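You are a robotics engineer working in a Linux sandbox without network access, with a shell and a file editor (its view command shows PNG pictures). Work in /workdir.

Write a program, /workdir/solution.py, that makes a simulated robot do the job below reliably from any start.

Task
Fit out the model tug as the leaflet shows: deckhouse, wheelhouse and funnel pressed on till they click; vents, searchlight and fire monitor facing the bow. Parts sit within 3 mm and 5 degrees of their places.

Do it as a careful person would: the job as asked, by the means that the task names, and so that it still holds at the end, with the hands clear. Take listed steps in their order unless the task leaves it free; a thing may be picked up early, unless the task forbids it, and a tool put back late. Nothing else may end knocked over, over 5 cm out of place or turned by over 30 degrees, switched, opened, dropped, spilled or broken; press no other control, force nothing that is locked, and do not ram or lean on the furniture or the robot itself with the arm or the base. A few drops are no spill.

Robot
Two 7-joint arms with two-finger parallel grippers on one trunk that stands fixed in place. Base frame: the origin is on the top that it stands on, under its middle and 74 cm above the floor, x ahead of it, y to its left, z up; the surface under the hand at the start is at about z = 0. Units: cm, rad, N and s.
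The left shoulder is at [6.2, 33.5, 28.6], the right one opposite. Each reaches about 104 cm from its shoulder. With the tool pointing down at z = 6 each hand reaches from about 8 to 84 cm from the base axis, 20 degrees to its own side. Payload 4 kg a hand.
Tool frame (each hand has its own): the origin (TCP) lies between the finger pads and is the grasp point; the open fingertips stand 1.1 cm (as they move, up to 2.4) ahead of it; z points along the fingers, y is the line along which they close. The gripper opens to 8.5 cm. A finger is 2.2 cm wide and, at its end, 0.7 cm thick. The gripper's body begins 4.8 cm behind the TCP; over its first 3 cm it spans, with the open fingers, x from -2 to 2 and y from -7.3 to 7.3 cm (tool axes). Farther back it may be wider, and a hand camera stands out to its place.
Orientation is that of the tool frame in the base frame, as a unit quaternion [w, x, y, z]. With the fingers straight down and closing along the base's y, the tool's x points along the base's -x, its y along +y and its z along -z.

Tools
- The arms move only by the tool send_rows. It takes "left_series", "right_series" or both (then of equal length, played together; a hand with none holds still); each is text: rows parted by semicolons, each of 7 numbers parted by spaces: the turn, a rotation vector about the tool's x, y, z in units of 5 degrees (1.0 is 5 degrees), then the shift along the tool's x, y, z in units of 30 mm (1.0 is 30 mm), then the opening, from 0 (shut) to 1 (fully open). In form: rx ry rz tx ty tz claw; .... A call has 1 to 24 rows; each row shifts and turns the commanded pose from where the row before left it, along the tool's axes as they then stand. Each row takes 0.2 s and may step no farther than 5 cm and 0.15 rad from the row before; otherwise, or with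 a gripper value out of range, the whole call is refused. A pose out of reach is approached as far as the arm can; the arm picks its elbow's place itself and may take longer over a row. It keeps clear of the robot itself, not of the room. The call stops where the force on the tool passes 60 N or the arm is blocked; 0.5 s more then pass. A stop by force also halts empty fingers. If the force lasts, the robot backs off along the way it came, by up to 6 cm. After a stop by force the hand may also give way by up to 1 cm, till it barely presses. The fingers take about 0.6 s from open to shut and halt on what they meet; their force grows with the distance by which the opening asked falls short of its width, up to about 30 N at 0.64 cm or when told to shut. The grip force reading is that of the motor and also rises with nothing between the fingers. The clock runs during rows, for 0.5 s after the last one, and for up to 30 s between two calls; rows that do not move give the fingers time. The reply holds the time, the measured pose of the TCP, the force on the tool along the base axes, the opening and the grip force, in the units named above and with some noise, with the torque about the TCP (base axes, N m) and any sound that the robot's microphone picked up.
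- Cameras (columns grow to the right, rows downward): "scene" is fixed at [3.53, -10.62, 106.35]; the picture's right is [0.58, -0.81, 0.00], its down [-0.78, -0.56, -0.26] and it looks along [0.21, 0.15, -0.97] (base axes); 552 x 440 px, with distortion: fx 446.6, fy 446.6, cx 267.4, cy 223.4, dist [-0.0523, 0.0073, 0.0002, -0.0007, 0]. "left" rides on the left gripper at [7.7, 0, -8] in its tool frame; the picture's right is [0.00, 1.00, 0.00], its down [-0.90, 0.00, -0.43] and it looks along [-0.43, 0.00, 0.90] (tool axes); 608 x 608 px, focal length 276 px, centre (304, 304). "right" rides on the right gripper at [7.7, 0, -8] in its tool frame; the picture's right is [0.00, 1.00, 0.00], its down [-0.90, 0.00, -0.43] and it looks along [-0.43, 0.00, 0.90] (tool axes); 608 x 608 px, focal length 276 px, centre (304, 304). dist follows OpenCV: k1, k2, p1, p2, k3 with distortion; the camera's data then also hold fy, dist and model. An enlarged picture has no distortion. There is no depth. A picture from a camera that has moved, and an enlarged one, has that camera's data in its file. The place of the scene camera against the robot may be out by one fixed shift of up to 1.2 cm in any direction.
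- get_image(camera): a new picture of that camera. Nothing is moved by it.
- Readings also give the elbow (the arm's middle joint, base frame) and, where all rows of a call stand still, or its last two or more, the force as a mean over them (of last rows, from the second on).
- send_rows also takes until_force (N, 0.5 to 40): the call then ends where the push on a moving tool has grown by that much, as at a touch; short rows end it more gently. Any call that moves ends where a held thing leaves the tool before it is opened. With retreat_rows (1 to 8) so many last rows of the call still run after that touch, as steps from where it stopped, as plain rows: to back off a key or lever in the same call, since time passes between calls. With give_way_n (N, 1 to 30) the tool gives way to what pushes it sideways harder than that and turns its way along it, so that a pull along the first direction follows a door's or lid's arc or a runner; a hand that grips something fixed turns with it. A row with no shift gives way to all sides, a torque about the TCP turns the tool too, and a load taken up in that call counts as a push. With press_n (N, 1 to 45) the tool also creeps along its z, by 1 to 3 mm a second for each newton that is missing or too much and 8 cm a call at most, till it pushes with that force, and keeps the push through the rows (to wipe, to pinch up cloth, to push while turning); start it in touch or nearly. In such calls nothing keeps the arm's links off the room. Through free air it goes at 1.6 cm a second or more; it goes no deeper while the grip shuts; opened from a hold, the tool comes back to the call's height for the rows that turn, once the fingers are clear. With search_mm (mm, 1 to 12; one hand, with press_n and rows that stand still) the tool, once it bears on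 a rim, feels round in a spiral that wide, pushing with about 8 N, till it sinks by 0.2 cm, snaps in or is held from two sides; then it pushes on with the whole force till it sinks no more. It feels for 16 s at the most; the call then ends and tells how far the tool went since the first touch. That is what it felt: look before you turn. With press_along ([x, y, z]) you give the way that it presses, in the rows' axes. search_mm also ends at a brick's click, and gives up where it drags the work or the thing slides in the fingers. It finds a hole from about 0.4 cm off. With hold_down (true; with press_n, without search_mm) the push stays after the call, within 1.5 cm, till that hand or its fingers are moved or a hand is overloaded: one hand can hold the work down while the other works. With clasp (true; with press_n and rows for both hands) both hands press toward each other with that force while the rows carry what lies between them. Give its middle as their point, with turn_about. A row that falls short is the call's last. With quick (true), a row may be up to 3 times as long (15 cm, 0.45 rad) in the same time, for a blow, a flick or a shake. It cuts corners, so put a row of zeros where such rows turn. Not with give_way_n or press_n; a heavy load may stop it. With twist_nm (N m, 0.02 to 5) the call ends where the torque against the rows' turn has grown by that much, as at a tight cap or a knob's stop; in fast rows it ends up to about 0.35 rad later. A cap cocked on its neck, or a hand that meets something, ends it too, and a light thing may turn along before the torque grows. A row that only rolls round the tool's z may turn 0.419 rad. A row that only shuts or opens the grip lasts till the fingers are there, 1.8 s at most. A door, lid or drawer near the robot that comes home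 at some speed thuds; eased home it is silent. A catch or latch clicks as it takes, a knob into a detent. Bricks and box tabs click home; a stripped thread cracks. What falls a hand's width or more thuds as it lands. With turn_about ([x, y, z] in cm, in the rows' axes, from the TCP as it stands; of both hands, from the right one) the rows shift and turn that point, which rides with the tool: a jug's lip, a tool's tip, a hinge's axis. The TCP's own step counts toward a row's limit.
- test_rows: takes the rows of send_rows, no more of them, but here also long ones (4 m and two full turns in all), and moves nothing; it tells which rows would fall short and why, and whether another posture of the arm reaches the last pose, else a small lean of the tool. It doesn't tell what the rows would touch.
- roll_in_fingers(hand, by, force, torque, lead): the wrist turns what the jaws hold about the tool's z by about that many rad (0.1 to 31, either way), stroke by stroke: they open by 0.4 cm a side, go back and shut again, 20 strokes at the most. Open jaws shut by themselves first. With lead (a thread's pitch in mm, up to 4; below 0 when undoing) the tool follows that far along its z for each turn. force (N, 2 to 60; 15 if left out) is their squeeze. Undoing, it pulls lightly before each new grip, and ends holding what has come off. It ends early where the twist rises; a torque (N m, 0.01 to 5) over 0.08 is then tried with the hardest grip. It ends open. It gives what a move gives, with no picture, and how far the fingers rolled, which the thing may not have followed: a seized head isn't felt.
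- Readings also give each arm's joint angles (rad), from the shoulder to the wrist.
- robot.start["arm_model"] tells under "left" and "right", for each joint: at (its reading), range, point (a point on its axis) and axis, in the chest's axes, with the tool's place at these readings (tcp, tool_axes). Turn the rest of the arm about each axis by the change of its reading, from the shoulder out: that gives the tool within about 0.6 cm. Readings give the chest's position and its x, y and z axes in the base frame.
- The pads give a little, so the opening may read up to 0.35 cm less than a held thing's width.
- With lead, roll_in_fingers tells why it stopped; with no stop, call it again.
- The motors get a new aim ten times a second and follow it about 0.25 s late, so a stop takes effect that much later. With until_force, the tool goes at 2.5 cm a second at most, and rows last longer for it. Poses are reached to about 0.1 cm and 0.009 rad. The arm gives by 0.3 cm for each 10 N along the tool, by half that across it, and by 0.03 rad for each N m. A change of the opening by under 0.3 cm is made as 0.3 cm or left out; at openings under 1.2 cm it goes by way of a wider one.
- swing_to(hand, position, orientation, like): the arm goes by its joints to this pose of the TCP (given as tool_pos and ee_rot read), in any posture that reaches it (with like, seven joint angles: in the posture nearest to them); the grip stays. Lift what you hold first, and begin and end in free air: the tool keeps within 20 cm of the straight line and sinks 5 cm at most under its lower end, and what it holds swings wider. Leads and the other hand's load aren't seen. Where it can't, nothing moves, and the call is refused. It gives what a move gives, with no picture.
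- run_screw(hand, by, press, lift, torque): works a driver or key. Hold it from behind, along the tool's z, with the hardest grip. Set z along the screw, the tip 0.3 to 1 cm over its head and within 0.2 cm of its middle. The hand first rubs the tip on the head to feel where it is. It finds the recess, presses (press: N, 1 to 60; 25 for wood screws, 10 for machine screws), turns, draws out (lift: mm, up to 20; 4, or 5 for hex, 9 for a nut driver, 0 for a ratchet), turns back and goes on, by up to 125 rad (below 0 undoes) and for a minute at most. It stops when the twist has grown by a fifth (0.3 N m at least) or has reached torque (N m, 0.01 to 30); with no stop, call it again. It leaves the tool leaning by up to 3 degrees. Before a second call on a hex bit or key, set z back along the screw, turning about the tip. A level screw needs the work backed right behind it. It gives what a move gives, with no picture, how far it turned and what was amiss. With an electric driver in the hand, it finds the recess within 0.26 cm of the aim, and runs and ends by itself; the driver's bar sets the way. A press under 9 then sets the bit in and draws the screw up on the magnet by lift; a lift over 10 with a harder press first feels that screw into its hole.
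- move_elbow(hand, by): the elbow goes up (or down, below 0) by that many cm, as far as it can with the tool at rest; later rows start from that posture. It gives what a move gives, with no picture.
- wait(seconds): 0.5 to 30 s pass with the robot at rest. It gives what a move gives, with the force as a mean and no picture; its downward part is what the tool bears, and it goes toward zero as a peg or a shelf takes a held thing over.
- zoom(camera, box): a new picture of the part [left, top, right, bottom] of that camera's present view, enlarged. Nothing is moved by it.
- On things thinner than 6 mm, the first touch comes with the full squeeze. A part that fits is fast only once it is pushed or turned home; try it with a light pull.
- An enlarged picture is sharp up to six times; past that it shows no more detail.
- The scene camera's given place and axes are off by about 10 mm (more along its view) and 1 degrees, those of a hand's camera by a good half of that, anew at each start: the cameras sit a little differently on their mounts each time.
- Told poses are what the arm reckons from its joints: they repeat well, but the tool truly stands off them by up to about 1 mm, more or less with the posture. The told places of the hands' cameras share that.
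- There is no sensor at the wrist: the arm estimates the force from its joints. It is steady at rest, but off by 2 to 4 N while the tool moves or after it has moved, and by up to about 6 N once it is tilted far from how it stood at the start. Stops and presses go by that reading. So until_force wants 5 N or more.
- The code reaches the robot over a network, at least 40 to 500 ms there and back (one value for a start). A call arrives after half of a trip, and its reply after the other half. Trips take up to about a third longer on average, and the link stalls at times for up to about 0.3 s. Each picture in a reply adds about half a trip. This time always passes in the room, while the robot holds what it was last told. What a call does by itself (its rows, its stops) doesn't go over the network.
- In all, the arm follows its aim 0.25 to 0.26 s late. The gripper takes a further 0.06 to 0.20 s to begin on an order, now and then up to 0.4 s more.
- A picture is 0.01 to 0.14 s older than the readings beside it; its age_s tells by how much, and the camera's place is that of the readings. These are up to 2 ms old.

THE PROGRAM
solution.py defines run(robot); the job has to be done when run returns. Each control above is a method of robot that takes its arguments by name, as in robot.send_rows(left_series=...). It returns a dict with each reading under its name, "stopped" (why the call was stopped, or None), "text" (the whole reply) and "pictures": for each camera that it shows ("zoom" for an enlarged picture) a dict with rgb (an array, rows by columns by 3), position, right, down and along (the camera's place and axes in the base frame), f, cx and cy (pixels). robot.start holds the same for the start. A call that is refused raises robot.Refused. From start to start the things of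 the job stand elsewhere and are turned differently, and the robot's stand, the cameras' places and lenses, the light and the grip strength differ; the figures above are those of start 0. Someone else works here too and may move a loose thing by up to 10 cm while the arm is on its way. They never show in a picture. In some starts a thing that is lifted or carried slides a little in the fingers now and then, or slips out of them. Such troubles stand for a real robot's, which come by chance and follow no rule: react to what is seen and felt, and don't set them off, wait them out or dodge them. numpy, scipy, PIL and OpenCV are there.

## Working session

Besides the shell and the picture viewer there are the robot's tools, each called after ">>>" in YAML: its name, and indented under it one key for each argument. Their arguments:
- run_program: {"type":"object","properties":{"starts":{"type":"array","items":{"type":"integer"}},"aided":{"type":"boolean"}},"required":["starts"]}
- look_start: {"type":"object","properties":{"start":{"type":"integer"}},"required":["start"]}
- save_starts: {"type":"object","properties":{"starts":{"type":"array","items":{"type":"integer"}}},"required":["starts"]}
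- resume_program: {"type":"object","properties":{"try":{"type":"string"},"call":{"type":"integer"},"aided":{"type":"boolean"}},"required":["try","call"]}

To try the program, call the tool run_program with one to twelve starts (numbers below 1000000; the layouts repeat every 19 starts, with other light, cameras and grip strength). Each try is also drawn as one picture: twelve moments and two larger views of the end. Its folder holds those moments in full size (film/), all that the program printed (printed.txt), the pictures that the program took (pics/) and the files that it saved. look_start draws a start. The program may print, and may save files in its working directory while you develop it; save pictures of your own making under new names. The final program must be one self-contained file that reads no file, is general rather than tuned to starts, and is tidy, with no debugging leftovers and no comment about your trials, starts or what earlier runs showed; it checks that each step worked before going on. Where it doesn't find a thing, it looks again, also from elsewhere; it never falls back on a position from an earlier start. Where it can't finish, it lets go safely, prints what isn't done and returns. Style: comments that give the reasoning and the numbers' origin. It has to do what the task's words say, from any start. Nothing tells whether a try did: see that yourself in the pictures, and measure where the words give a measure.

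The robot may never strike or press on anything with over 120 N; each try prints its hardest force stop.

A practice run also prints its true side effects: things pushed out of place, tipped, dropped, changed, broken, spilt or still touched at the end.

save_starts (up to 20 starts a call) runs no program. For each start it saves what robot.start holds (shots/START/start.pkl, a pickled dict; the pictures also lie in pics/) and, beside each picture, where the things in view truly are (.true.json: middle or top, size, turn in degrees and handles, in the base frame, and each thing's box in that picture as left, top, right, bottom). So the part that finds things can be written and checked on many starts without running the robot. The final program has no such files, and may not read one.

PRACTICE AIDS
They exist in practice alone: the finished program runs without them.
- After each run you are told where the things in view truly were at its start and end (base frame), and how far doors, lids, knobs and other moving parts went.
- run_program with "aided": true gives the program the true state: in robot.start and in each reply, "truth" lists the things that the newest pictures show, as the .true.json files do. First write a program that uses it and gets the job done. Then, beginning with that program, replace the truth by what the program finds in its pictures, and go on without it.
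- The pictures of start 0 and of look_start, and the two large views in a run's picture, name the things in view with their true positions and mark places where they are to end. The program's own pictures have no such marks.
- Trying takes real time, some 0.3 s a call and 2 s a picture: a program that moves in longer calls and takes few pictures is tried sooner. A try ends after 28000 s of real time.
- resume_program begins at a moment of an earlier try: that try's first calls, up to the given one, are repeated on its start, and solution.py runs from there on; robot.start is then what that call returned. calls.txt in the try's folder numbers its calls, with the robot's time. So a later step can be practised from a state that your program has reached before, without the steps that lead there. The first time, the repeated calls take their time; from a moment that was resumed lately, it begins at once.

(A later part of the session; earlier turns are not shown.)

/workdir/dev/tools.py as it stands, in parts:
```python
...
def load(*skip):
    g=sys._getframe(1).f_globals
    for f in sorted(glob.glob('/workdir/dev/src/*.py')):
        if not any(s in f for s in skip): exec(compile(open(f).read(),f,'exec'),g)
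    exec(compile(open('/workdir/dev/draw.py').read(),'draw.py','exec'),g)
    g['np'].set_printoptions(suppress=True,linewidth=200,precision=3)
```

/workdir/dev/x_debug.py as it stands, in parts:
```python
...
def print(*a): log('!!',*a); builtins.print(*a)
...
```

```bash
cd /workdir && dev/lg 021_start266 170 | grep -v "others\|FINAL" | awk '/PLAN.* windlass/{f=1} /PLAN.* lifeboat/{f=0} f' | head -60; echo; dev/lg 021_start267 170 | grep -v "others\|FINAL" | grep -B7 -A3 "slipped out"
```

```text
PLAN aside windlass right 3s at 455s #197 final=False w=3.00 y=[0 1. 0.] tip=[-0.3 0 1.66] lean 24->24 spare 1.5 take=[15.95 -23.93 3.] leave=[48.14 -36.19 3.]
PLAN windlass right 4s at 455s #197 final=False w=3.00 y=[0 1. 0.] tip=[-0.3 0 1.66] lean 24->24 spare 1.5 take=[15.95 -23.93 3.] leave=[48.14 -36.19 3.]
 take windlass v[28] 5:91/96/100 c=[15.69 -24.02 0.89] t116 y13 TRUE d=[0.1 0 0.] t117 y14
 go grip #206 t=265 p=[15.9 -23.89 3.02] F=[1. 1. 1.] w=3.0 
!! The windlass has slid in the fingers.
 grip v29 17 28 24 26 16 17 27 23 20 [0 0 0.] [0 0 0.] w=1.81 t116 y13 TRUE d=[-5.2 -0.9 -2.8] t22 y174
 go go_to #209 t=269 p=[15.94 -23.98 6.47] F=[0 1. -1.] w=0.0 row 1 : the held thing left the tool
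!! Setback: the windlass slipped out of the fingers.
 found windlass v[30, 31] 9:58/88/100 low 0.06 c=[9.91 -24.39 1.08] t0 y-51 TRUE d=[0 0 -0.1] t0 y128
 found windlass v[32, 34] 14:76/89/100 low 0.03 c=[9.88 -24.42 1.04] t0 y128 TRUE d=[0 0 0] t0 y128
PLAN windlass right 1s at 505s #245 final=True w=1.96 y=[-1. 0 0] tip=[0 0.84 0.87] lean 32->32 spare 1.5 take=[10.21 -24.17 2.9] leave=[32.91 1.94 9.1]
 take windlass v[36] 13:84/96/100 c=[9.85 -24.45 1.01] t0 y129 TRUE d=[0.1 0 0] t0 y128
 go grip #254 t=297 p=[10.23 -24.22 2.92] F=[0 0 0] w=2.0 
 grip v37 78 81 [-0.06 0 0.04] [0 0 0.] w=2.0 t0 y129 TRUE d=[0.2 0.1 0] t0 y128
 grip v38 76 77 [0.01 0 0] [0 0 0] w=2.0 t0 y-175 TRUE d=[0 0.2 0.] t0 y-175
 ship True 67 47 68 52 [-0.01 0.05] 0.0
 grip v39 76 78 [-0.02 0 0.01] [0 0 0.] w=2.0 t0 y-174 TRUE d=[0 0.2 0.] t0 y-174
 ship True 65 52 57 54 [0.01 0.06] 0.0
 go thread #267 t=314 until_force=6 p=[32.92 2.15 9.74] F=[0 -1. 3.] w=2.0 row 7 touch
 go press_down #268 t=316 press_n=10 p=[32.92 2.16 9.74] F=[-1. -2. 11.] w=2.0 
 go press_down #269 t=322 press_n=10 search_mm=3 p=[32.88 1.82 9.11] F=[0 0 1.] w=2.0 the right tool went since the first touch: [-0.03, -0.31, -0.63] row 2 : it sank and
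 thread True [-0.01 -0.33 -0.01]
 go grip #270 t=323 p=[32.88 1.82 9.11] F=[0 0 0.] w=2.59 
 ship True 77 81 70 78 78 71 [-0.04 -0.08] -0.0
 inspect windlass v[40, 41] 14:77/86/100 c=[32.91 1.55 7.3] t1 y-174 TRUE d=[0 0 -0.1] t0 y-174
 SEATED windlass [0 0.01 0.09] [0.2 0.9 0]
 found winch v[42, 44] 13:85/92/100 low 0.08 c=[33.16 12.34 1.23] t104 y78 TRUE d=[0 0.1 0] t104 y-101
PLAN winch left 14s at 623s #303 final=False w=3.58 y=[0 1. 0.] tip=[-0.31 0 -0.07] lean 24->38 spare 1.5 take=[33.22 12.77 3.9] leave=[36.63 26. 3.69]
 take winch v[46] 9:89/80/100 c=[33.15 12.31 1.15] t104 y78 TRUE d=[0.1 0.1 0.] t104 y-101
 go grip #315 t=376 p=[33.25 12.73 3.92] F=[0 2. 2.] w=3.59 
 grip v47 86 85 [-0.02 0 -0.01] [0 0 0.] w=3.59 t104 y79 TRUE d=[0 0.1 -0.1] t105 y-100
!! The winch has slid in the fingers.
 grip v48 61 85 46 85 53 53 30 23 34 [0.03 0 0.06] [0 1.2 0.] w=3.59 t43 y-180 TRUE d=[-0.1 0 -0.1] t45 y0
 go lay #324 t=389 until_force=5 p=[36.77 26.02 3.77] F=[0 1. 2.] w=3.59 row 12 touch
 ** MOVED #325 blue towing winch [34.0, 26.0, 2.8] y0 t43 -> [35.3, 26.0, 2.3] y0 t0
 go grip #325 t=390 p=[36.76 26.02 3.77] F=[0 1. 1.] w=5.21 
 found winch v[49, 51] 14:83/87/100 low 0.99 c=[35.34 26.03 2.41] t0 y-180 TRUE d=[0 0 -0.1] t0 y0
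PLAN winch left 2s at 703s #345 final=True w=3.58 y=[0 1. 0.] tip=[0 0 0.4] lean 0->0 spare 1.5 take=[35.32 26.04 3.58] leave=[15. -0.27 8.88]
 ** MOVED #348 blue towing winch [35.3, 26.0, 2.3] y0 t0 -> [38.5, 30.9, 2.3] y1 t0
 take winch v[53] -14:4/36/100 c=[35.35 26.03 2.31] t0 y180 TRUE d=[3.1 4.9 0] t0 y1
!! Setback: the winch does not lie as it did.
 found winch v[54, 56] -9:10/41/89 low 1.05 c=[38.42 28.26 3.36] t70 y-31 TRUE d=[0.1 2.6 -1.1] t0 y1
 found winch v[55, 57] 10:70/88/100 low 0.94 c=[38.56 30.92 2.38] t1 y1 TRUE d=[-0.1 0 -0.1] t0 y1
 found winch v[58, 60] 13:78/86/100 low 0.96 c=[38.53 30.92 2.37] t0 y1 TRUE d=[0 0 -0.1] t0 y1
PLAN winch left 2s at 750s #378 final=True w=3.58 y=[0 -1. 0.] tip=[0 0 0.4] lean 0->0 spare 1.5 take=[38.51 30.92 3.58] leave=[15. -0.27 8.88]
 take winch v[62] 12:88/93/100 c=[38.55 30.88 2.31] t0 y1 TRUE d=[-0.1 0 0] t0 y1
 go grip #386 t=431 p=[38.58 30.92 3.62] F=[2. -2. 2.] w=3.59 
 grip v63 87 83 [-0.03 -0.01 0] [0 0 0.] w=3.59 t0 y1 TRUE d=[0 0 -0.1] t0 y1
 grip v64 87 90 [0.01 0 0] [0 0 0.] w=3.59 t0 y6 TRUE d=[0.1 0.1 0] t0 y6
 ship True 66 92 0 66 92 0 [0.03 -0.04] 0.0
 grip v65 91 89 [0 0 0] [0 0 0.] w=3.59 t0 y6 TRUE d=[0.1 0.1 0] t0 y6
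 ship True 50 91 0 50 91 0 [-0.05 -0.03] 0.0
 trim 4 calls, left [-0.02 0.04 -0.01] 0.0064
 go thread #401 t=452 until_force=6 p=[15.02 -0.35 8.91] F=[0 -1. 2.] w=3.59 row 11 touch
 go press_down #402 t=454 press_n=10 p=[15.03 -0.36 8.91] F=[0 0 9.] w=3.59 
 thread True [0 -0.02 -0.01]
 go grip #403 t=456 p=[15.02 -0.35 8.91] F=[0 -1. 1.] w=4.21 
 ship True 76 63 0 73 88 63 0 73 [0.09 0.04] 0.0
 inspect winch v[66, 67] 13:87/90/95 c=[15.06 -0.33 7.7] t0 y6 TRUE d=[0 0 -0.1] t0 y6
 SEATED winch [-0.01 -0.03 0.09] [0.2 -0.4 0.3]

 inspect flagstaff v[62, 63] 6:90/89/100 c=[25.84 12.53 9.07] t0 y-77 TRUE d=[0.1 0 -0.2] t0 y-77
 SEATED flagstaff [0.07 -0.02 0.12] [0 0 0.7]
 found port vent v[64, 66] 5:84/98/100 low 0.99 c=[46.62 34.03 2.58] t0 y-144 TRUE d=[0 0 -0.1] t0 y-144
PLAN port vent left 2s at 829s #406 final=True w=1.31 y=[1. 0 0.] tip=[0.06 0 1.4] lean 0->0 spare 1.5 take=[46.61 34.03 4.7] leave=[29.26 2.93 12.4]
 take port vent v[68] 5:94/94/100 c=[46.59 34.09 2.5] t0 y-145 TRUE d=[0 -0.1 0.] t0 y-144
 go grip #417 t=553 p=[46.53 34.09 4.69] F=[1. -2. -2.] w=1.23 
 go go_to #418 t=554 p=[46.59 34.05 8.25] F=[1. -2. -1.] w=0.0 row 5 : the held thing left the tool
!! Setback: the port vent slipped out of the fingers.
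 found port vent v[69, 70] 4:65/98/100 low 1.01 c=[46.54 33.99 2.61] t0 y-144 TRUE d=[0.1 0 -0.1] t0 y-144
 found port vent v[71, 73] 5:84/97/100 low 1.03 c=[46.55 34. 2.62] t0 y-144 TRUE d=[0.1 0 -0.1] t0 y-144
PLAN port vent left 2s at 888s #451 final=True w=1.31 y=[-1. 0 0.] tip=[0.06 0 1.4] lean 0->0 spare 1.5 take=[46.53 34.01 4.7] leave=[29.26 2.93 12.4]
--
 inspect wheelhouse v[123, 124] 15:94/94/100 c=[29.61 -5.96 10.19] t0 y-78 TRUE d=[0.1 0 -0.1] t0 y-79
 SEATED wheelhouse [-0.01 0.02 0.08] [-0.3 -0.1 0.]
 found roof v[125, 127] 14:92/97/100 low 0.91 c=[30.1 -37.97 1.84] t1 y-143 TRUE d=[0 0 0] t0 y-144
PLAN roof right 2s at 1509s #778 final=True w=4.45 y=[0 1. 0.] tip=[0 0 0.2] lean 0->0 spare 1.5 take=[30.1 -37.96 3.27] leave=[29.62 -5.96 13.38]
 take roof v[129] 14:97/96/100 c=[30.08 -38.06 1.81] t0 y-144 TRUE d=[0 0.1 0] t0 y-144
 go grip #786 t=999 p=[30.13 -38.08 3.29] F=[1. -2. 0] w=4.41 
 go go_to #787 t=1001 p=[30.08 -38.02 6.89] F=[0 -1. -1.] w=0.99 row 5 : the held thing left the tool
!! Setback: the roof slipped out of the fingers.
 found roof v[130, 131] 13:84/98/100 low 0.93 c=[30.11 -37.86 1.86] t0 y-143 TRUE d=[0 0 -0.1] t0 y-144
 found roof v[132, 134] 15:95/98/100 low 0.94 c=[30.11 -37.89 1.85] t0 y-143 TRUE d=[0 0 -0.1] t0 y-144
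PLAN roof right 1s at 1559s #819 final=True w=4.45 y=[0 -1. 0.] tip=[0 0 0.2] lean 0->0 spare 1.5 take=[30.1 -37.89 3.27] leave=[29.62 -5.96 13.38]
```

```bash
cd /workdir && for s in 266 267 272; do echo == $s; dev/lg 021_start$s 170 | grep -v "others" | awk '/PLAN.* fire/{f=1} /PLAN.* search/{f=0} f||/fire mon|roof/' | tail -32; done
```

```text
== 266
 found roof v[0, 1, 2, 3] 11:73/97/100 low 0.85 c=[36.49 -39.26 1.82] t1 y179 TRUE d=[-0.1 0 0] t0 y180
 found fire monitor v[0, 1, 2, 3] 3:69/84/100 low 0.93 c=[37.83 -19.87 2.22] t2 y83 TRUE d=[0 -0.1 0] t0 y83
 found roof v[142, 144] 14:91/97/100 low 1.00 c=[36.42 -39.33 1.9] t0 y180 TRUE d=[0 0 -0.1] t0 y180
PLAN roof right 2s at 1556s #836 final=True w=4.45 y=[0 1. 0.] tip=[0 0 0.2] lean 0->0 spare 1.5 take=[36.4 -39.32 3.27] leave=[27.13 0.94 13.38]
 take roof v[146] 13:95/93/100 c=[36.36 -39.3 1.81] t0 y180 TRUE d=[0 0 0] t0 y180
 inspect roof v[150, 151] 14:93/99/100 c=[27.23 0.99 12.01] t0 y6 TRUE d=[0.1 0 -0.1] t0 y6
 SEATED roof [0.11 0.05 0.09] [0.1 0.4 -0.1]
 found fire monitor v[152, 154] 5:87/92/100 low 0.91 c=[37.74 -19.92 2.17] t0 y83 TRUE d=[0.1 -0.1 0.] t0 y83
PLAN fire monitor right 3s at 1672s #898 final=True w=1.10 y=[0 -1. 0.] tip=[-0.75 0 0.34] lean 8->8 spare 1.5 take=[37.54 -21.58 3.62] leave=[26.22 2.05 14.73]
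 take fire monitor v[156] 5:94/91/100 c=[37.75 -19.94 2.16] t0 y83 TRUE d=[0 -0.1 0.] t0 y83
 go grip #906 t=975 p=[37.59 -21.55 3.65] F=[0 1. 1.] w=1.11 
 grip v157 85 87 [-0.01 -0.01 0] [0 0 0] w=1.11 t0 y83 TRUE d=[0 0 0] t0 y84
!! The fire monitor has slid in the fingers.
 grip v158 44 44 44 43 87 52 39 63 54 [-0.07 -0.25 -0.08] [2.7 3.6 -25.2] w=1.08 t3 y31 TRUE d=[-0.1 0 0] t3 y31
 ship True 87 72 0 0 0 0 0 0 24 [0.11 0.04] 0.0
 grip v159 82 83 [0 0 0.] [0 0 0.] w=1.08 t0 y6 TRUE d=[0 0 -0.1] t1 y6
 ship True 89 85 87 0 0 0 0 0 45 [-0.07 0.03] 0.0
 go thread #919 t=995 until_force=6 p=[26.52 2.54 14.8] F=[0 0 4.] w=1.08 row 12 touch
 go press_down #920 t=997 press_n=10 p=[26.53 2.56 14.8] F=[-1. -1. 10.] w=1.08 
 thread True [0.05 0.04 0.01]
 go grip #921 t=999 p=[26.53 2.56 14.8] F=[0 0 3.] w=1.67 
 ship True 91 84 66 0 0 0 61 0 32 [0.03 -0.05] -0.0
 inspect fire monitor v[160, 161] 5:90/87/100 c=[27.95 2.26 13.34] t0 y5 TRUE d=[0 0 0] t0 y5
 SEATED fire monitor [0 0.03 0.07] [-0.4 -0.2 -0.9]
 found searchlight v[162, 164] 5:79/83/100 low 0.00 c=[18.25 -19.12 1.23] t1 y98 TRUE d=[0.1 0 0] t0 y98
 inspect fire monitor v[188, 189] 5:85/87/100 c=[28.01 2.17 13.32] t0 y3 TRUE d=[0 0 0] t0 y3
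 SEATED fire monitor [0.04 -0.02 0.04] [-0.2 -0.2 -2.5]
FINAL roof [0.23 0.02 0] -1 0
FINAL fire monitor [0.17 -0.05 0.04] -3 0
!! off: ['fire monitor [0.2 -0.1 0.] y-3 t0']
== 267
 inspect fire monitor v[150, 151] 5:87/88/100 c=[30.97 -6.62 13.32] t0 y-81 TRUE d=[0 0 0] t0 y-80
 SEATED fire monitor [0.01 0.01 0.05] [-0.3 0.3 -2.1]
 found searchlight v[152, 154] 5:77/83/100 low 0.06 c=[22.95 -27.05 1.29] t0 y-131 TRUE d=[0 0 -0.1] t0 y-131
 inspect fire monitor v[178, 179] 4:82/83/100 c=[30.97 -6.62 13.33] t1 y-82 TRUE d=[0 0 0] t0 y-82
 SEATED fire monitor [-0.02 -0.03 0.06] [-0.8 -0.9 -3.2]
!! The fire monitor does not sit right.
 found fire monitor v[180, 182] 4:87/84/100 low 12.07 c=[30.94 -6.65 13.33] t0 y-82 TRUE d=[0.1 0.1 0] t0 y-82
PLAN fire monitor right 15s at 2078s #1074 final=True w=0.45 y=[-0.12 0.99 0] tip=[2.12 0.12 1.22] lean 8->8 spare 1.5 take=[31.18 -7.82 15.58] leave=[31.31 -7.76 15.6]
 take fire monitor v[184] 5:86/87/100 c=[30.97 -6.69 13.26] t0 y-82 TRUE d=[0 0.1 0.] t0 y-82
 go grip #1085 t=1371 p=[31.26 -7.92 15.61] F=[2. -1. 0.] w=0.48 
 go grip #1087 t=1374 p=[31.36 -7.86 15.61] F=[0 -1. 0.] w=1.08 
 ship True 34 76 27 0 0 0 0 0 53 [-0.04 -0.07] 0.0
 inspect fire monitor v[185, 186] 5:86/89/100 c=[30.96 -6.64 13.32] t0 y-78 TRUE d=[0 0 0] t0 y-77
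 SEATED fire monitor [0.01 0.01 0.04] [-0.4 0.3 0.9]
 ship True 34 100 24 0 0 0 0 0 58 [-0.01 -0.01] -0.0
 inspect searchlight v[187, 188] 6:88/82/100 c=[28.5 -6.61 13.28] t1 y-77 TRUE d=[0.1 0 -0.1] t0 y-78
 SEATED searchlight [0.02 0 0.03] [-0.5 -0.2 1.]
!! The tug is fitted out.
FINAL deckhouse [0.11 -0.01 0.02] -1 0
FINAL windlass [0.12 -0.03 -0.01] 0 0
FINAL winch [0.13 0.02 -0.01] 0 0
FINAL lifeboat [0.06 0.04 0.08] 0 0
FINAL flagstaff [0.09 0.12 -0.04] 1 0
FINAL port vent [0.05 0.05 0.] 0 0
FINAL starboard vent [0.08 0.08 0.] -1 0
FINAL funnel [0.07 0.02 0.03] 0 0
FINAL wheelhouse [0.08 -0.01 -0.01] -1 0
FINAL roof [0.19 -0.04 0] 0 0
FINAL fire monitor [0.07 -0.07 0.04] 1 0
FINAL searchlight [0.11 -0.01 -0.03] 0 0
FINAL mast [0.03 0.02 -0.01] -1 0
!! off: []
== 272
 inspect fire monitor v[122, 123] 5:90/87/100 c=[29.09 4.61 13.32] t0 y26 TRUE d=[-0.1 0 0] t0 y26
 SEATED fire monitor [0.01 0.02 0.05] [-0.2 -0.4 -1.5]
 found searchlight v[124, 126] 5:76/83/100 low 1.05 c=[38.71 -32.81 2.29] t1 y-73 TRUE d=[0 0 -0.2] t0 y-73
 inspect fire monitor v[150, 151] 5:90/88/100 c=[29.15 4.58 13.31] t0 y24 TRUE d=[-0.1 0 0] t0 y24
 SEATED fire monitor [0.03 -0.01 0.03] [-0.2 -0.4 -3.3]
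!! The fire monitor does not sit right.
 found fire monitor v[152, 154] 5:90/86/100 low 12.07 c=[29.13 4.6 13.33] t0 y24 TRUE d=[0 0 0] t0 y24
PLAN fire monitor left 19s at 1748s #923 final=True w=0.45 y=[-0.12 0.99 0] tip=[2.12 0.12 1.22] lean 8->8 spare 1.5 take=[30.21 5.12 15.58] leave=[30.17 5.21 15.6]
 take fire monitor v[156] 5:85/82/100 c=[29.21 4.63 13.26] t0 y24 TRUE d=[-0.1 0 0.] t0 y24
 go grip #934 t=1058 p=[30.31 5.22 15.53] F=[0 1. 1.] w=0.47 
 go grip #936 t=1061 p=[30.25 5.3 15.57] F=[0 0 1.] w=1.09 
 ship True 35 94 67 0 0 0 0 0 60 [0.02 0.05] 0.0
 inspect fire monitor v[157, 158] 5:88/86/100 c=[29.17 4.62 13.33] t0 y28 TRUE d=[-0.1 0 0] t0 y29
 SEATED fire monitor [0.03 -0.01 0.05] [0.5 0.1 1.1]
 ship True 56 81 66 0 0 0 0 0 20 [0 0.02] 0.0
 inspect searchlight v[159, 160] 6:81/80/100 c=[29.77 2.26 13.33] t1 y27 TRUE d=[0 -0.1 -0.1] t0 y27
 SEATED searchlight [0.02 -0.01 0.08] [0.6 -0.6 -0.3]
!! The tug is fitted out.
FINAL deckhouse [0.14 -0.05 0.02] 0 0
FINAL windlass [0.14 0.06 -0.01] 0 0
FINAL winch [0.12 -0.08 -0.01] 0 0
FINAL lifeboat [0.16 -0.05 0.08] 0 0
FINAL flagstaff [0.18 -0.07 -0.04] 0 0
FINAL port vent [0.07 -0.07 0.] 0 0
FINAL starboard vent [0.1 -0.09 0.] 0 0
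FINAL funnel [0.12 -0.03 0.03] 0 0
FINAL wheelhouse [0.07 0.01 -0.01] 0 0
FINAL roof [0.17 -0.04 0] 0 0
FINAL fire monitor [0.15 0.01 0.04] 2 0
FINAL searchlight [0.23 -0.04 -0.03] 0 0
FINAL mast [0.04 -0.01 -0.01] 0 0
!! off: []
```

```bash
cd /workdir && cat > dev/y1.py <<'E'
import pickle,sys
for r in sys.argv[1:]:
    R=pickle.load(open(f'/workdir/runs/{r}/rec.pkl','rb')); last=None; print(r)
    for v in R:
        if v['kind']=='view' and 'roof' in v['fitted']:
            g=lambda n:[t for k,L in v['truth'].items() if n in k for t in L][0]
            h=g('tug hull')['yaw']
            s=' '.join(f"{n} {(g(n)['yaw']-h+180)%360-180:.1f}" for n in('brown wheel','roof','monitor'))
            if s!=last: print('  ',v['n'],v['call'],v['by'],len(v['fitted']),s)
            last=s
E
python3 dev/y1.py 021_start266 021_start267 021_start268 021_start269 021_start270 021_start271 021_start272; dev/lg 021_start272 170 | grep -v "others" | awk '/PLAN.* search/{f=1} /inspect flag/{f=0} f'
```

```text
021_start266
   150 875 overlook 10 brown wheel 0.0 roof 0.0 monitor 77.0
   157 908 look 10 brown wheel 0.0 roof 0.0 monitor 78.0
   158 914 look 10 brown wheel 0.0 roof 0.0 monitor 25.0
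   159 916 look 10 brown wheel 0.0 roof 0.0 monitor 0.0
   160 926 overlook 11 brown wheel 0.0 roof 1.0 monitor -1.0
   170 981 overlook 12 brown wheel 0.0 roof -1.0 monitor -3.0
021_start267
   140 852 overlook 10 brown wheel -1.0 roof 0.0 monitor 54.0
   148 891 look 10 brown wheel -1.0 roof 0.0 monitor -20.0
   149 893 look 10 brown wheel -1.0 roof 0.0 monitor -2.0
   150 904 overlook 11 brown wheel -1.0 roof 1.0 monitor -2.0
   160 954 overlook 12 brown wheel -1.0 roof -1.0 monitor -4.0
   185 1092 overlook 13 brown wheel -1.0 roof 0.0 monitor 1.0
021_start268
   133 856 overlook 10 brown wheel 0.0 roof 0.0 monitor -18.0
   140 886 look 10 brown wheel 0.0 roof 0.0 monitor -19.0
   141 892 look 10 brown wheel 0.0 roof 0.0 monitor -1.0
   143 906 overlook 11 brown wheel 0.0 roof -1.0 monitor -1.0
   153 964 overlook 12 brown wheel 0.0 roof -2.0 monitor -2.0
021_start269
   126 771 overlook 10 brown wheel 0.0 roof 0.0 monitor -152.0
   133 805 look 10 brown wheel 0.0 roof 0.0 monitor -151.0
   134 811 look 10 brown wheel 0.0 roof 0.0 monitor 0.0
   146 880 overlook 12 brown wheel 0.0 roof -1.0 monitor -1.0
021_start270
   149 887 overlook 10 brown wheel 0.0 roof 0.0 monitor -22.0
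   157 931 look 10 brown wheel 0.0 roof 0.0 monitor 0.0
   169 1001 overlook 12 brown wheel 0.0 roof 0.0 monitor 1.0
021_start271
   140 860 overlook 10 brown wheel -1.0 roof -1.0 monitor -11.0
   148 896 look 10 brown wheel -1.0 roof -1.0 monitor -1.0
   150 910 overlook 11 brown wheel -1.0 roof -2.0 monitor -1.0
   160 969 overlook 12 brown wheel -1.0 roof 0.0 monitor 0.0
021_start272
   112 710 overlook 10 brown wheel 0.0 roof 0.0 monitor 63.0
   119 748 look 10 brown wheel 0.0 roof 0.0 monitor 62.0
   120 754 look 10 brown wheel 0.0 roof 0.0 monitor -1.0
   122 765 overlook 11 brown wheel 0.0 roof 2.0 monitor -1.0
   132 814 overlook 12 brown wheel 0.0 roof 0.0 monitor -3.0
   157 942 overlook 13 brown wheel 0.0 roof 0.0 monitor 2.0
PLAN searchlight right 1s at 1484s #784 final=True w=1.38 y=[1. 0 0.] tip=[0.04 0 1.] lean 0->0 spare 1.5 take=[38.67 -32.8 4.3] leave=[29.7 2.21 15.41]
 take searchlight v[128] 4:86/78/100 c=[38.68 -32.84 2.13] t0 y-73 TRUE d=[0 0 0] t0 y-73
 go grip #792 t=886 p=[38.68 -32.83 4.36] F=[0 -4. -1.] w=1.33 
 grip v129 84 87 [-0.08 -0.01 0.] [0 0 0.] w=1.33 t0 y-73 TRUE d=[0.1 0.1 0] t1 y-73
 grip v130 86 89 [0 0 0] [0 0 0] w=1.33 t0 y27 TRUE d=[0 0.1 0.] t1 y27
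 ship True 89 79 70 0 0 0 0 0 68 [0 -0.01] 0.0
 grip v131 80 82 [0 -0.01 0.] [0 0 0] w=1.33 t0 y27 TRUE d=[-0.1 0.1 0.] t1 y27
 ship True 77 84 70 0 0 0 0 0 66 [0.04 0] 0.0
 trim 4 calls, left [0.03 0 0.08] 0.0038
 go thread #807 t=907 until_force=6 p=[29.79 2.24 16.08] F=[1. -2. 0.] w=1.27 row 6 touch
 go press_down #808 t=908 press_n=10 p=[29.78 2.27 15.43] F=[1. -4. 11.] w=1.27 
 thread True [0.06 -0.01 -0.04]
 go grip #809 t=910 p=[29.76 2.25 15.43] F=[1. -2. 0] w=2.0 
 ship True 65 77 0 0 0 0 0 38 34 [-0.01 0.02] 0.0
 inspect searchlight v[132, 133] 6:89/83/100 c=[29.73 2.26 13.32] t1 y27 TRUE d=[0 0 -0.1] t0 y27
 SEATED searchlight [0 0.04 0.08] [0.2 -0.5 0.1]
 found mast v[134, 136] 11:83/82/100 low 0.95 c=[29.67 -38.49 5.96] t0 y156 TRUE d=[0 0 -0.1] t0 y157
PLAN mast right 2s at 1569s #837 final=True w=0.72 y=[-1. 0 0.] tip=[0 0 5.] lean 0->0 spare 1.5 take=[29.66 -38.49 8.29] leave=[26.22 1.76 16.01]
 take mast v[138] 10:83/80/100 c=[29.7 -38.51 5.91] t0 y157 TRUE d=[0 0 0] t0 y157
 trim 3 calls, left [0.02 0.04 -0.04] 0.0029
 go grip #848 t=946 p=[29.72 -38.47 8.24] F=[2. -1. 1.] w=0.52 
 grip v139 78 79 [-0.05 0.01 0] [0 0 0.] w=0.52 t0 y156 TRUE d=[0 0.1 0.] t0 y156
 grip v140 76 70 [0 0 0] [0 0 0.] w=0.52 t0 y-153 TRUE d=[0 0 0] t0 y-153
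 ship True 49 58 40 64 65 0 70 62 69 [-0.05 -0.05] 0.0
 grip v141 78 73 [0 0 0] [0 0 0.] w=0.52 t0 y-153 TRUE d=[-0.1 0 0.] t0 y-153
 ship True 37 61 43 63 0 0 72 61 62 [0.03 -0.02] 0.0
 trim 3 calls, left [0.01 -0.01 0.01] 0.0034
 go thread #862 t=968 until_force=6 p=[26.13 1.77 15.93] F=[0 -2. 1.] w=0.52 row 11 touch
 go press_down #863 t=970 press_n=10 p=[26.13 1.82 15.93] F=[0 -4. 10.] w=0.52 
 thread True [-0.01 0.04 -0.03]
 go grip #864 t=972 p=[26.13 1.81 15.93] F=[0 -1. 0] w=1.27 
 ship True 71 81 0 37 51 30 34 67 54 [-0.03 0.02] 0.0
 inspect mast v[142, 143] 10:77/89/94 c=[26.16 1.71 13.69] t0 y-153 TRUE d=[-0.1 0 -0.1] t0 y-153
 SEATED mast [0 0 0.07] [0.2 0 -0.4]
 ship True 57 0 0 74 89 87 0 0 0 [0.05 -0.02] 0.0
```

```bash
cd /workdir/dev && cat src/10_geometry.py src/20_models.py
```

```text
import heapq
import itertools
from collections import Counter, namedtuple
from functools import cached_property, lru_cache

import cv2
import numpy as np
from numpy.lib.stride_tricks import sliding_window_view
from scipy.sparse import csr_matrix
from scipy.spatial import ConvexHull
from scipy.spatial.distance import cdist
from scipy.spatial.transform import Rotation

# ---------------------------------------------------------------- poses
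# A pose is a 4 x 4 matrix. Lengths are in cm and angles in rad.

X, Y, Z = np.eye(3)
DEG = np.pi / 180
inv, norm = np.linalg.inv, np.linalg.norm


def shift(vector):
    pose = np.eye(4)
    pose[:3, 3] = vector
    return pose


def turn(rotation_vector):
    pose = np.eye(4)
    pose[:3, :3] = cv2.Rodrigues(np.array(rotation_vector, float))[0]
    return pose


def frame(x, y, z, origin=(0, 0, 0)):
    pose = np.eye(4)
    pose[:3] = np.column_stack([x, y, z, origin])
    return pose


def apply(pose, points):
    return points @ pose[:3, :3].T + pose[:3, 3]


def unit(vectors):
    return vectors / np.maximum(norm(vectors, axis=-1, keepdims=True), 1e-9)


def angle(a, b):
    return float(np.arccos(np.clip(unit(a) @ unit(b), -1, 1)))


def turn_between(first, second):
    """The rotation vector, in base axes, that takes the first pose's axes to the second's."""
    return Rotation.from_matrix(second[:3, :3] @ first[:3, :3].T).as_rotvec()


def tip_onto(a, b):
    """The smallest turn that takes the direction a to the direction b."""
    axis = np.cross(a, b)
    if norm(axis) < 1e-6:
        axis = np.cross(a, X if abs(a[0]) < 0.9 else Y)
    return turn(unit(axis) * angle(a, b))


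def about(point, rotation):
    return shift(point) @ rotation @ shift(-np.asarray(point))


def nudged(pose, step, pivot=(0, 0, 0)):
    """The pose shifted by step[:3] and turned by step[3:] about a pivot, all in its own axes."""
    change = turn(step[3:6])
    change[:3, 3] = step[:3] + pivot - change[:3, :3] @ pivot
    return pose @ change


def directions(count):
    """Directions spread evenly over the sphere, on a golden-angle spiral."""
    z = 1 - (2 * np.arange(count) + 1) / count
    around = np.arange(count) * np.pi * (3 - np.sqrt(5))
    return np.column_stack([np.sqrt(1 - z * z) * np.cos(around), np.sqrt(1 - z * z) * np.sin(around), z])


VIEWPOINTS = directions(120)


def grid(*axes):
    return np.stack(np.meshgrid(*axes, indexing="ij"), -1).reshape(-1, len(axes)).astype(float)


def sparse(points, cell):
    """One of the points in each cell of a grid."""
    return points[np.unique(np.round(points / cell), axis=0, return_index=True)[1]]


# ---------------------------------------------------------------- shapes
# A shape is a union of convex solids, each given by its colour and its corner points.

def box(x, y, z, rounding=0.0):
    """Corner points of a box. A span is (low, high), or one number for +-number."""
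    spans = np.array([(-s, s) if np.isscalar(s) else s for s in (x, y, z)], float)
    if not rounding:
        return grid(*spans)
    ball = unit(grid(*[(-1, -0.41, 0, 0.41, 1)] * 3)) * rounding
    return (grid(*(spans + [rounding, -rounding]))[:, None] + ball).reshape(-1, 3)


def turned(profile, at=(0, 0, 0), axis=Z, sides=24):
    """Points of a solid of revolution. The profile lists (radius, distance along the axis)."""
    around = np.arange(sides) * 2 * np.pi / sides
    points = np.array([(r * np.cos(a), r * np.sin(a), h) for r, h in profile for a in around])
    return apply(shift(at) @ tip_onto(Z, np.array(axis, float)), points)


def rod(start, end, radius, sides=24):
    along = np.subtract(end, start)
    return turned([(radius, 0), (radius, norm(along))], start, along, sides)


def both_sides(solids):
    """The solids together with their mirror images in the plane y = 0."""
    return solids + [(colour, points * [1, -1, 1]) for colour, points in solids]


class Shape:
    """What a thing looks like and what room it takes, in its own frame.

    Solids whose colour is None only take room and hide what is behind them; lines are extra
    polylines along which a picture shows an edge.
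    """

    def __init__(self, solids, lines=(), spacing=0.1):
        hulls = [ConvexHull(points) for _, points in solids]
        faces = [np.unique(hull.equations.round(5), axis=0) for hull in hulls]
        self.spacing = spacing
        self.planes = np.vstack(faces).astype(np.float32)
        self.plane_counts = np.array([len(f) for f in faces])
        self.solid_centres = np.array([(hull.min_bound + hull.max_bound) / 2 for hull in hulls])
        self.solid_radii = np.array([norm(hull.points - centre, axis=1).max()
                                     for hull, centre in zip(hulls, self.solid_centres)])
        self.solids = [hull.points[hull.vertices] for hull in hulls]
        points = np.vstack(self.solids)
        self.corners = points[ConvexHull(points).vertices]
        self.centre, self.half_size = (points.max(0) + points.min(0)) / 2, (points.max(0) - points.min(0)) / 2
        self.radius = norm(points - self.centre, axis=1).max()

        edges = [self._edge_samples(hull) for hull, (colour, _) in zip(hulls, solids) if colour]
        edges += [self._line_samples(np.array(line[:-1], float), np.array(line[1:], float),
                                     np.zeros((len(line) - 1, 6))) for line in lines]
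        edges = np.vstack(edges + [np.zeros((0, 13))])
        self.edges = edges[self.distance(edges[:, :3]) > -0.015]

        skins = [self._skin_samples(hull) for hull in hulls]
        colours = np.repeat([COLOUR_NAMES.index(c) if c else -1 for c, _ in solids], [len(s) for s in skins])
        skin = np.vstack(skins)
        outer = self.distance(skin[:, :3] + 0.01 * skin[:, 3:]) > 0
        self.skin, self.skin_normals, self.skin_colours = skin[outer, :3], skin[outer, 3:], colours[outer]
        self.cloud = np.vstack([sparse(points, spacing), sparse(np.vstack([self.edges[:, :3], self.skin]), 2 * spacing)])

    def _line_samples(self, starts, ends, normals):
        """Rows of point, tangent, the two faces' normals and the length that the row stands for."""
        lengths = norm(ends - starts, axis=1)
        counts = np.maximum(np.round(lengths / self.spacing), 1).astype(int)
        line = np.repeat(np.arange(len(counts)), counts)
        share = (np.arange(len(line)) - (np.cumsum(counts) - counts)[line] + 0.5) / counts[line]
        along = (ends - starts)[line]
        return np.column_stack([starts[line] + share[:, None] * along, unit(along), normals[line],
                                (lengths / counts)[line]])

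    def _edge_samples(self, hull):
        face, corner = np.nonzero(hull.neighbors > np.arange(len(hull.neighbors))[:, None])
        normals = np.hstack([hull.equations[face, :3], hull.equations[hull.neighbors[face, corner], :3]])
        bent = (normals[:, :3] * normals[:, 3:]).sum(1) < 0.99999
        starts, ends = (hull.points[hull.simplices[face, (corner + k) % 3]] for k in (1, 2))
        return self._line_samples(starts[bent], ends[bent], normals[bent])

    def _skin_samples(self, hull):
        """Rows of point and normal, spread evenly over a solid."""
        triangles = hull.points[hull.simplices]
        areas = norm(np.cross(triangles[:, 1] - triangles[:, 0], triangles[:, 2] - triangles[:, 0]), axis=1) / 2
        count = int(areas.sum() / self.spacing ** 2) + 1
        face = np.searchsorted(np.cumsum(areas), (np.arange(count) + 0.5) / count * areas.sum())
        weights = np.random.default_rng(0).dirichlet([1, 1, 1], count)
        return np.hstack([(triangles[face] * weights[:, :, None]).sum(1), hull.equations[face, :3]])

    def _planes_of(self, chosen):
        counts = self.plane_counts[chosen]
        return self.planes[np.repeat(chosen, self.plane_counts)], np.cumsum(counts) - counts

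    def distance(self, points, limit=3.0):
        """How far points lie outside the shape (below 0: inside), up to a limit; never too much."""
        points, result = points.astype(np.float32), np.full(len(points), limit)
        tested = np.flatnonzero((np.abs(points - self.centre) < self.half_size + limit).all(1))
        near = cdist(self.solid_centres, points[tested]) < self.solid_radii[:, None] + limit
        ends = np.cumsum(self.plane_counts)
        for solid in np.flatnonzero(near.any(1)):
            planes, chosen = self.planes[ends[solid] - self.plane_counts[solid]:ends[solid]], tested[near[solid]]
            result[chosen] = np.minimum(result[chosen], (points[chosen] @ planes[:, :3].T + planes[:, 3]).max(1))
        return result

    def hides(self, points, eye, grow=-0.012):
        """Which points the shape hides from an eye. It is shrunk a little, so as not to hide its own skin."""
        rays = unit(points - eye)
        centres = self.solid_centres - eye
        miss = (centres ** 2).sum(1) - (rays @ centres.T) ** 2
        near = miss < (self.solid_radii + 2 * max(grow, 0)) ** 2
        hidden, tested = np.zeros(len(points), bool), near.any(1)
        if tested.any():
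            planes, firsts = self._planes_of(near.any(0))
            outside = (planes[:, :3] @ eye + planes[:, 3] - grow).astype(np.float32)
            approach = (eye - points[tested]).astype(np.float32) @ planes[:, :3].T + np.float32(1e-12)
            crossing = outside / approach
            enter = np.maximum.reduceat(np.where(approach > 0, crossing, 0), firsts, axis=1)
            leave = np.minimum.reduceat(np.where(approach > 0, 1, crossing), firsts, axis=1)
            hidden[tested] = (np.maximum(enter, 0) < np.minimum(leave, 1)).any(1)
        return hidden

    def outline(self, eye, count):
        """Up to count points on the edges that an eye sees, their tangents, and those edges' length."""
        points, first, second = self.edges[:, :3], self.edges[:, 6:9], self.edges[:, 9:12]
        facing = [((eye - points) * normal).sum(1) >= 0 for normal in (first, second)]
        crease = (first * second).sum(1) < np.cos(38 * DEG)
        edges = self.edges[(facing[0] != facing[1]) | (crease & facing[0])]
        # Drawn by the length that the eye sees, so that edges seen end-on count for little.
        lengths = np.cumsum(edges[:, 12] * norm(np.cross(edges[:, 3:6], unit(eye - edges[:, :3])), axis=1))
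        edges = edges[np.searchsorted(lengths, (np.arange(count) + 0.5) / count * lengths[-1])]
        edges = edges[~self.hides(edges[:, :3], eye)]
        return edges[:, :3], edges[:, 3:6], lengths[-1] * len(edges) / count

    def face(self, eye, count):
        """Up to count points on the skin that an eye sees, their colours, and the area that it sees."""
        seen = np.maximum((self.skin_normals * unit(eye - self.skin)).sum(1), 0) * (self.skin_colours >= 0)
        areas = np.cumsum(seen)
        chosen = np.searchsorted(areas, (np.arange(count) + 0.5) / count * areas[-1])
        chosen = chosen[~self.hides(self.skin[chosen], eye)]
        return self.skin[chosen], self.skin_colours[chosen], areas[-1] * self.spacing ** 2 * len(chosen) / count

    @cached_property
    def templates(self):
        """For each of the VIEWPOINTS, rows of point, tangent, colour (-1 for an edge) and weight."""
        templates = np.zeros((len(VIEWPOINTS), 96, 8), np.float32)
        for rows, viewpoint in zip(templates, VIEWPOINTS):
            eye = self.centre + 60 * viewpoint
            edges, tangents, length = self.outline(eye, 64)
            skin, colours, area = self.face(eye, 32)
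            rows[:, :3], rows[:, 6] = self.centre, -1
            rows[:len(edges), :6], rows[:len(edges), 7] = np.hstack([edges, tangents]), length / max(len(edges), 1)
            rows = rows[64:64 + len(skin)]
            rows[:, :3], rows[:, 6], rows[:, 7] = skin, colours, area / max(len(skin), 1)
        # On average an outline weighs 1 and the colours half that; a side that shows more weighs more.
        templates[:, :64, 7] /= templates[:, :64, 7].sum(1).mean()
        templates[:, 64:, 7] /= templates[:, 64:, 7].sum(1).mean() * 2
        return templates


# ---------------------------------------------------------------- the kit and what stands round it
# The measures were taken from enlarged pictures. Each part's frame has its origin in the middle of
# its underside, and x to the bow once the part is fitted.

# How red and how yellow a colour is for its lightness, how far off that may be, and the range of
# its lightness as a share of the picture's.
COLOURS = {"white": (0.03, 0.05, 0.2, 0.4, 9), "grey": (0.06, 0.11, 0.17, 0.4, 9), "black": (0, 0.05, 0.35, 0.01, 0.5),
           "brown": (0.5, 0.5, 0.28, 0.1, 1.3), "orange": (0.7, 0.65, 0.35, 0.1, 9), "red": (1.05, 0.62, 0.58, 0.05, 9),
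           "yellow": (0.35, 0.76, 0.28, 0.1, 9), "brass": (0.35, 0.72, 0.3, 0.05, 9), "green": (-0.5, 0.16, 0.33, 0.05, 9),
           "blue": (-0.18, -0.52, 0.42, 0.05, 9), "rope": (0.16, 0.3, 0.2, 0.2, 9), "deck": (-0.3, 0.05, 0.16, 0.1, 9),
           "wood": (0.17, 0.32, 0.15, 0.3, 9)}
COLOUR_NAMES = list(COLOURS)
DECK = 6.2  # the deck's height over the table
BOARD = 0.9  # the thickness of the boards


def peg(x, y, z, radius, height, colour="brass"):
    """All pegs end in the same cone."""
    return colour, turned([(radius, 0), (radius, height - 0.24), (radius - 0.11, height)], (x, y, z))


def deckhouse():
    side = [("brown", box((-2.39, -1.51), (2.2, 2.33), (-0.06, 1.98))),
            ("orange", turned([(0.43, 2.2), (0.43, 2.4)], (-0.6, 0, 1.27), Y))]
    for x in (-4.79, -3.39, 0.6, 2, 3.39, 4.79):
        side += [("brass", turned([(0.31, 2.2), (0.31, 2.33)], (x, 0, 1.38), Y, 12)),
                 ("black", turned([(0.2, 2.2), (0.2, 2.35)], (x, 0, 1.4), Y, 12))]
    return [("white", box(5.9, 2.32, (0, 2.4))), ("grey", box(5.89, 2.3, (2.3, 2.4))),
            peg(-4.88, 1.39, 2.4, 0.24, 0.81), peg(-4.88, -1.39, 2.4, 0.25, 0.8), peg(-1.99, 0, 2.4, 0.39, 0.8),
            peg(0.9, 0, 2.4, 0.29, 0.8), peg(2.89, 0, 2.4, 0.34, 0.81), peg(4.88, 0, 2.4, 0.24, 0.81)] + both_sides(side)


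def windlass():
    profile = [(0.51, 0.6), (0.27, 0.8), (0.51, 1.01), (0.38, 1.09), (0.17, 1.19), (0.39, 1.5)]
    side = [("black", turned(pair, (0, 0, 1.49), Y, 12)) for pair in zip(profile, profile[1:])]
    return [("green", box(0.98, 1.48, (0, 0.97))), ("green", box(0.5, 0.4, (0.9, 2.02), 0.24)),
            ("black", rod((0, -0.6, 1.5), (0, 0.6, 1.5), 0.19, 12))] + both_sides(side)


def winch():
    side = [("blue", turned([(0.9, 1.2), (0.9, 1.36)], (0, 0, 1.91), Y)),
            ("blue", box(0.5, (1.44, 1.7), (0.7, 2.07), 0.1))]
    return [("blue", box(1.29, 1.79, (0, 0.99))), ("rope", rod((0, -1.25, 1.9), (0, 1.25, 1.9), 0.7)),
            ("blue", turned([(0.3, -1.75), (0.3, 1.75)], (0, 0, 1.9), Y, 12))] + both_sides(side)


def winch_body():
    """No finger gets in between the drum's ends."""
    return winch()[:1] + [("blue", rod((0, -1.75, 1.9), (0, 1.75, 1.9), 0.9))]


def lifeboat():
    # Frames from the middle to one end: y, half beam, and the heights of keel, gunwale and cover.
    frames = [(0, 1.01, 0.61, 1.67, 1.82), (1, 0.89, 0.68, 1.67, 1.87), (1.68, 0.61, 0.88, 1.66, 1.9),
              (2.29, 0.2, 1.07, 1.67, 1.9), (2.5, 0.04, 1.23, 1.66, 2.04)]
    frames += [(-y, *rest) for y, *rest in frames[1:]]
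    arc = np.linspace(0, np.pi, 9)
    planking = [(b * np.cos(a), y, g - (g - k) * np.sin(a)) for y, b, k, g, _ in frames for a in arc]
    cover = [(b * np.cos(a), y, g + (c - g) * np.sin(a)) for y, b, _, g, c in frames for a in arc]
    return [("brown", box(0.68, 1.38, (0, 0.95))), ("orange", np.array(planking)), ("white", np.array(cover))]


def flagstaff():
    return [("white", turned([(0.54, 0), (0.54, 1.3), (0.16, 1.5)])),
            ("white", turned([(0.15, 1.3), (0.12, 5.2)], sides=12)),
            ("white", turned([(0.21, 5.28), (0.11, 5.48)], sides=12)),
            ("blue", box((-1.9, -0.05), 0.03, (3.78, 5.1))), ("white", box((-1.35, -0.65), 0.06, (4.21, 4.7)))]


def vent():
    cowl = [(0.05, -0.6), (0.35, -0.48), (0.57, -0.2), (0.67, 0.27), (0.75, 0.7)]
    mouth = {"at": (0, 0, 2.44), "axis": X}
    return [("white", rod((0, 0, 0), (0, 0, 0.21), 0.58)), ("white", rod((0, 0, 0.05), (0, 0, 2.45), 0.5)),
            ("white", turned(cowl, **mouth)), ("red", turned([(0.69, 0.6), (0.72, 0.71)], **mouth))]


def funnel():
    bands = [("yellow", 0, 0.08, 1.37), ("yellow", 0.05, 2.64, 1.3), ("blue", 2.64, 3.45, 1.3),
             ("black", 3.45, 4.45, 1.3), ("black", 4.4, 4.55, 1.36)]
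    return [(colour, rod(low * Z, high * Z, radius)) for colour, low, high, radius in bands]


def wheelhouse():
    side = [("white", box((-1.62, -0.75), (1.8, 1.94), (0.11, 2.14))),
            ("black", box((-0.44, 0.45), (1.8, 1.92), (1.22, 2.1))), ("black", box((0.66, 1.55), (1.8, 1.92), (1.22, 2.1))),
            ("black", box((1.8, 1.92), (0.69, 1.62), (1.22, 2.09)))]
    return [("brown", box(1.9, 1.9, (0, 2.39), 0.1)), ("black", box((1.8, 1.92), 0.46, (1.2, 2.05))),
            peg(-0.89, 0, 2.4, 0.35, 0.61), peg(0.91, 0, 2.4, 0.25, 0.6)] + both_sides(side)


def roof():
    return [("white", box(2.21, 2.21, (0, 1), 0.23)),
            ("red", box((0.3, 1.22), (2.1, 2.23), (0.2, 0.78))), ("green", box((0.23, 1.21), (-2.22, -2.1), (0.11, 0.78))),
            peg(0.31, 1.19, 1.0, 0.25, 0.81), peg(0.3, -1.21, 1.0, 0.25, 0.81)]


def monitor():
    barrel = {"at": (0, 0, 1.62), "axis": (1, 0, 0.46), "sides": 16}
    return [("red", turned([(0.55, 0), (0.55, 1.02), (0.22, 1.38)])), ("red", rod((0, 0, 1.2), (0, 0, 1.7), 0.28, 12)),
            ("red", turned([(0.35, -0.43), (0.36, 0.39), (0.16, 0.83)], **barrel)),
            ("red", turned([(0.23, 0.45), (0.18, 1.52)], **barrel)),
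            ("brass", turned([(0.23, 1.5), (0.15, 1.81)], **barrel))]


def searchlight():
    drum = {"at": (0, 0, 1.8), "axis": X}
    return [("brass", turned([(0.55, 0), (0.55, 1), (0.19, 1.11)])), ("brass", rod((0, 0, 1), (0, 0, 1.4), 0.25, 12)),
            ("brass", turned([(0.3, -0.65), (0.6, -0.4), (0.6, 0.6)], **drum)),
            ("brass", turned([(0.65, 0.52), (0.65, 0.65)], **drum)),
            ("white", turned([(0.55, 0.6), (0.55, 0.655), (0.3, 0.71), (0.05, 0.73)], **drum))]


def mast():
    side = [("white", turned([(0.18, 7.3), (0.17, 7.7)], (0, 1.9, 0), sides=12)),
            ("black", rod((0, 1.79, 7.34), (0, 0.09, 9.14), 0.03, 10))]
    return [("yellow", turned([(0.64, 0), (0.64, 2), (0.31, 2.38)])),
            ("yellow", turned([(0.32, 2.2), (0.26, 6), (0.2, 9.58), (0.1, 10.02)], sides=16)),
            ("white", turned([(0.36, 5.61), (0.33, 6.18)], sides=16)),
            ("yellow", rod((0, -2.11, 7.22), (0, 2.11, 7.21), 0.12, 12))] + both_sides(side)


def hull():
    # The rail's outer top edge on the port side, from stern to bow.
    rail = np.array([(-15.02, 0.1, 6.88), (-14.97, 0.9, 6.87), (-14.72, 1.65, 6.93), (-14.3, 2.34, 6.88), (-13.6, 2.91, 6.84),
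                     (-12.6, 3.4, 6.83), (-11.2, 3.82, 6.82), (-9.6, 4.07, 6.81), (-7.8, 4.19, 6.79), (-4, 4.21, 6.78),
                     (0, 4.21, 6.88), (3, 4.21, 6.98), (5, 4.13, 7.04), (7, 3.88, 7.14), (8.8, 3.49, 7.26),
                     (10.5, 2.95, 7.38), (11.9, 2.35, 7.47), (13.1, 1.69, 7.56), (14.1, 0.97, 7.63), (14.96, 0.2, 7.69)])
    inward = unit(np.cross(np.gradient(rail, axis=0), Z))
    inner, scupper = rail + 0.21 * inward, (rail + 0.08 * inward) * [1, 1, 0] + DECK * Z
    strips = np.stack([rail, inner, scupper, scupper - 0.1 * inward], 1)
    side = [(None, strips[i:i + 2].reshape(-1, 3)) for i in range(len(rail) - 1)]
    side += [peg(-11.3, 0.9, DECK, 0.24, 0.71), peg(-7.9, 1.1, DECK, 0.24, 0.7), peg(10.1, 0.7, DECK, 0.24, 0.72)]
    for x, y in ((-8.9, 3.53), (-8.4, 3.56), (7.51, 3.18), (8.01, 3.08)):
        side += [("black", turned([(r, low), (r, high)], (x, y, DECK), sides=12))
                 for r, low, high in ((0.15, 0, 0.6), (0.21, 0.6, 0.68))]
    deck = np.vstack([scupper, scupper * [1, -1, 1]])
    body = np.vstack([deck * [1.005, 1.02, 0.99], deck * [0.97, 1.02, 0.7], deck * [0.8, 0.5, 0.3]])
    solids = [("deck", np.vstack([deck, deck * [0.9, 0.9, 0.9]])), (None, body), (None, box(12.5, 5.0, (0, 1.6))),
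              peg(-3.6, 0, DECK, 0.39, 0.85), peg(4.4, 0, DECK, 0.29, 0.86), peg(-13.9, 0, DECK, 0.24, 0.86)] + both_sides(side)
    lines = [rail, inner, rail - 0.11 * Z]
    return solids, lines + [line * [1, -1, 1] for line in lines]


def label():
    return [("white", box(3.5, (-10.75, -9.55), (0.8, BOARD)))]


def board(pegs):
    """It goes on below the table, so that nothing can be thought to lie under it."""
    return ([("wood", box(9.97, 10.97, (0, BOARD - 0.02))), (None, box(9.9, 10.9, (-3, 0.8)))] + label()
            + [peg(x, y, BOARD, 0.25, 0.7, "wood") for x, y in pegs])


def leaflet():
    """It leans back on a stand. From over the table only its lowest row of pictures is seen."""
    def on_sheet(*points):
        return np.array([(across, -9.65 + 0.579 * up, 0.816 * up) for across, up in points])

    def sheet(top):
        corners = on_sheet((-21, 0.3), (21, 0.3), (21, top), (-21, top))
        return np.vstack([corners, corners + (0, 0.4, -0.25)])

    ruling = [on_sheet((x, 1.2), (x, 9.6)) for x in (-20, -12, -4, 4, 12, 20)] + [on_sheet((-20, 1.2), (20, 1.2))]
    stand = np.vstack([box(20.8, 9, (0, 0)), box(20.8, (3, 3), (15, 15))])
    return [("white", sheet(9.6)), (None, sheet(31.8)), (None, stand)], ruling


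def basket():
    arc = (np.arange(21) + 0.5) * np.pi / 10
    rim = np.column_stack([np.sign(np.cos(arc)) * 19 + 3.5 * np.cos(arc), np.sign(np.sin(arc)) * 10.7 + 3.5 * np.sin(arc),
                           np.full(21, 8.6)])
    washing = rim * [0.85, 0.7, 1.55]
    wall = ("white", np.vstack([box(19, (13.7, 14.2), (8.6, 8.62)), box(19, (13, 13.5), (0, 0))]))
    return both_sides([wall]) + [(None, np.vstack([rim, rim * [0.97, 0.95, 0], washing]))], [rim]
```

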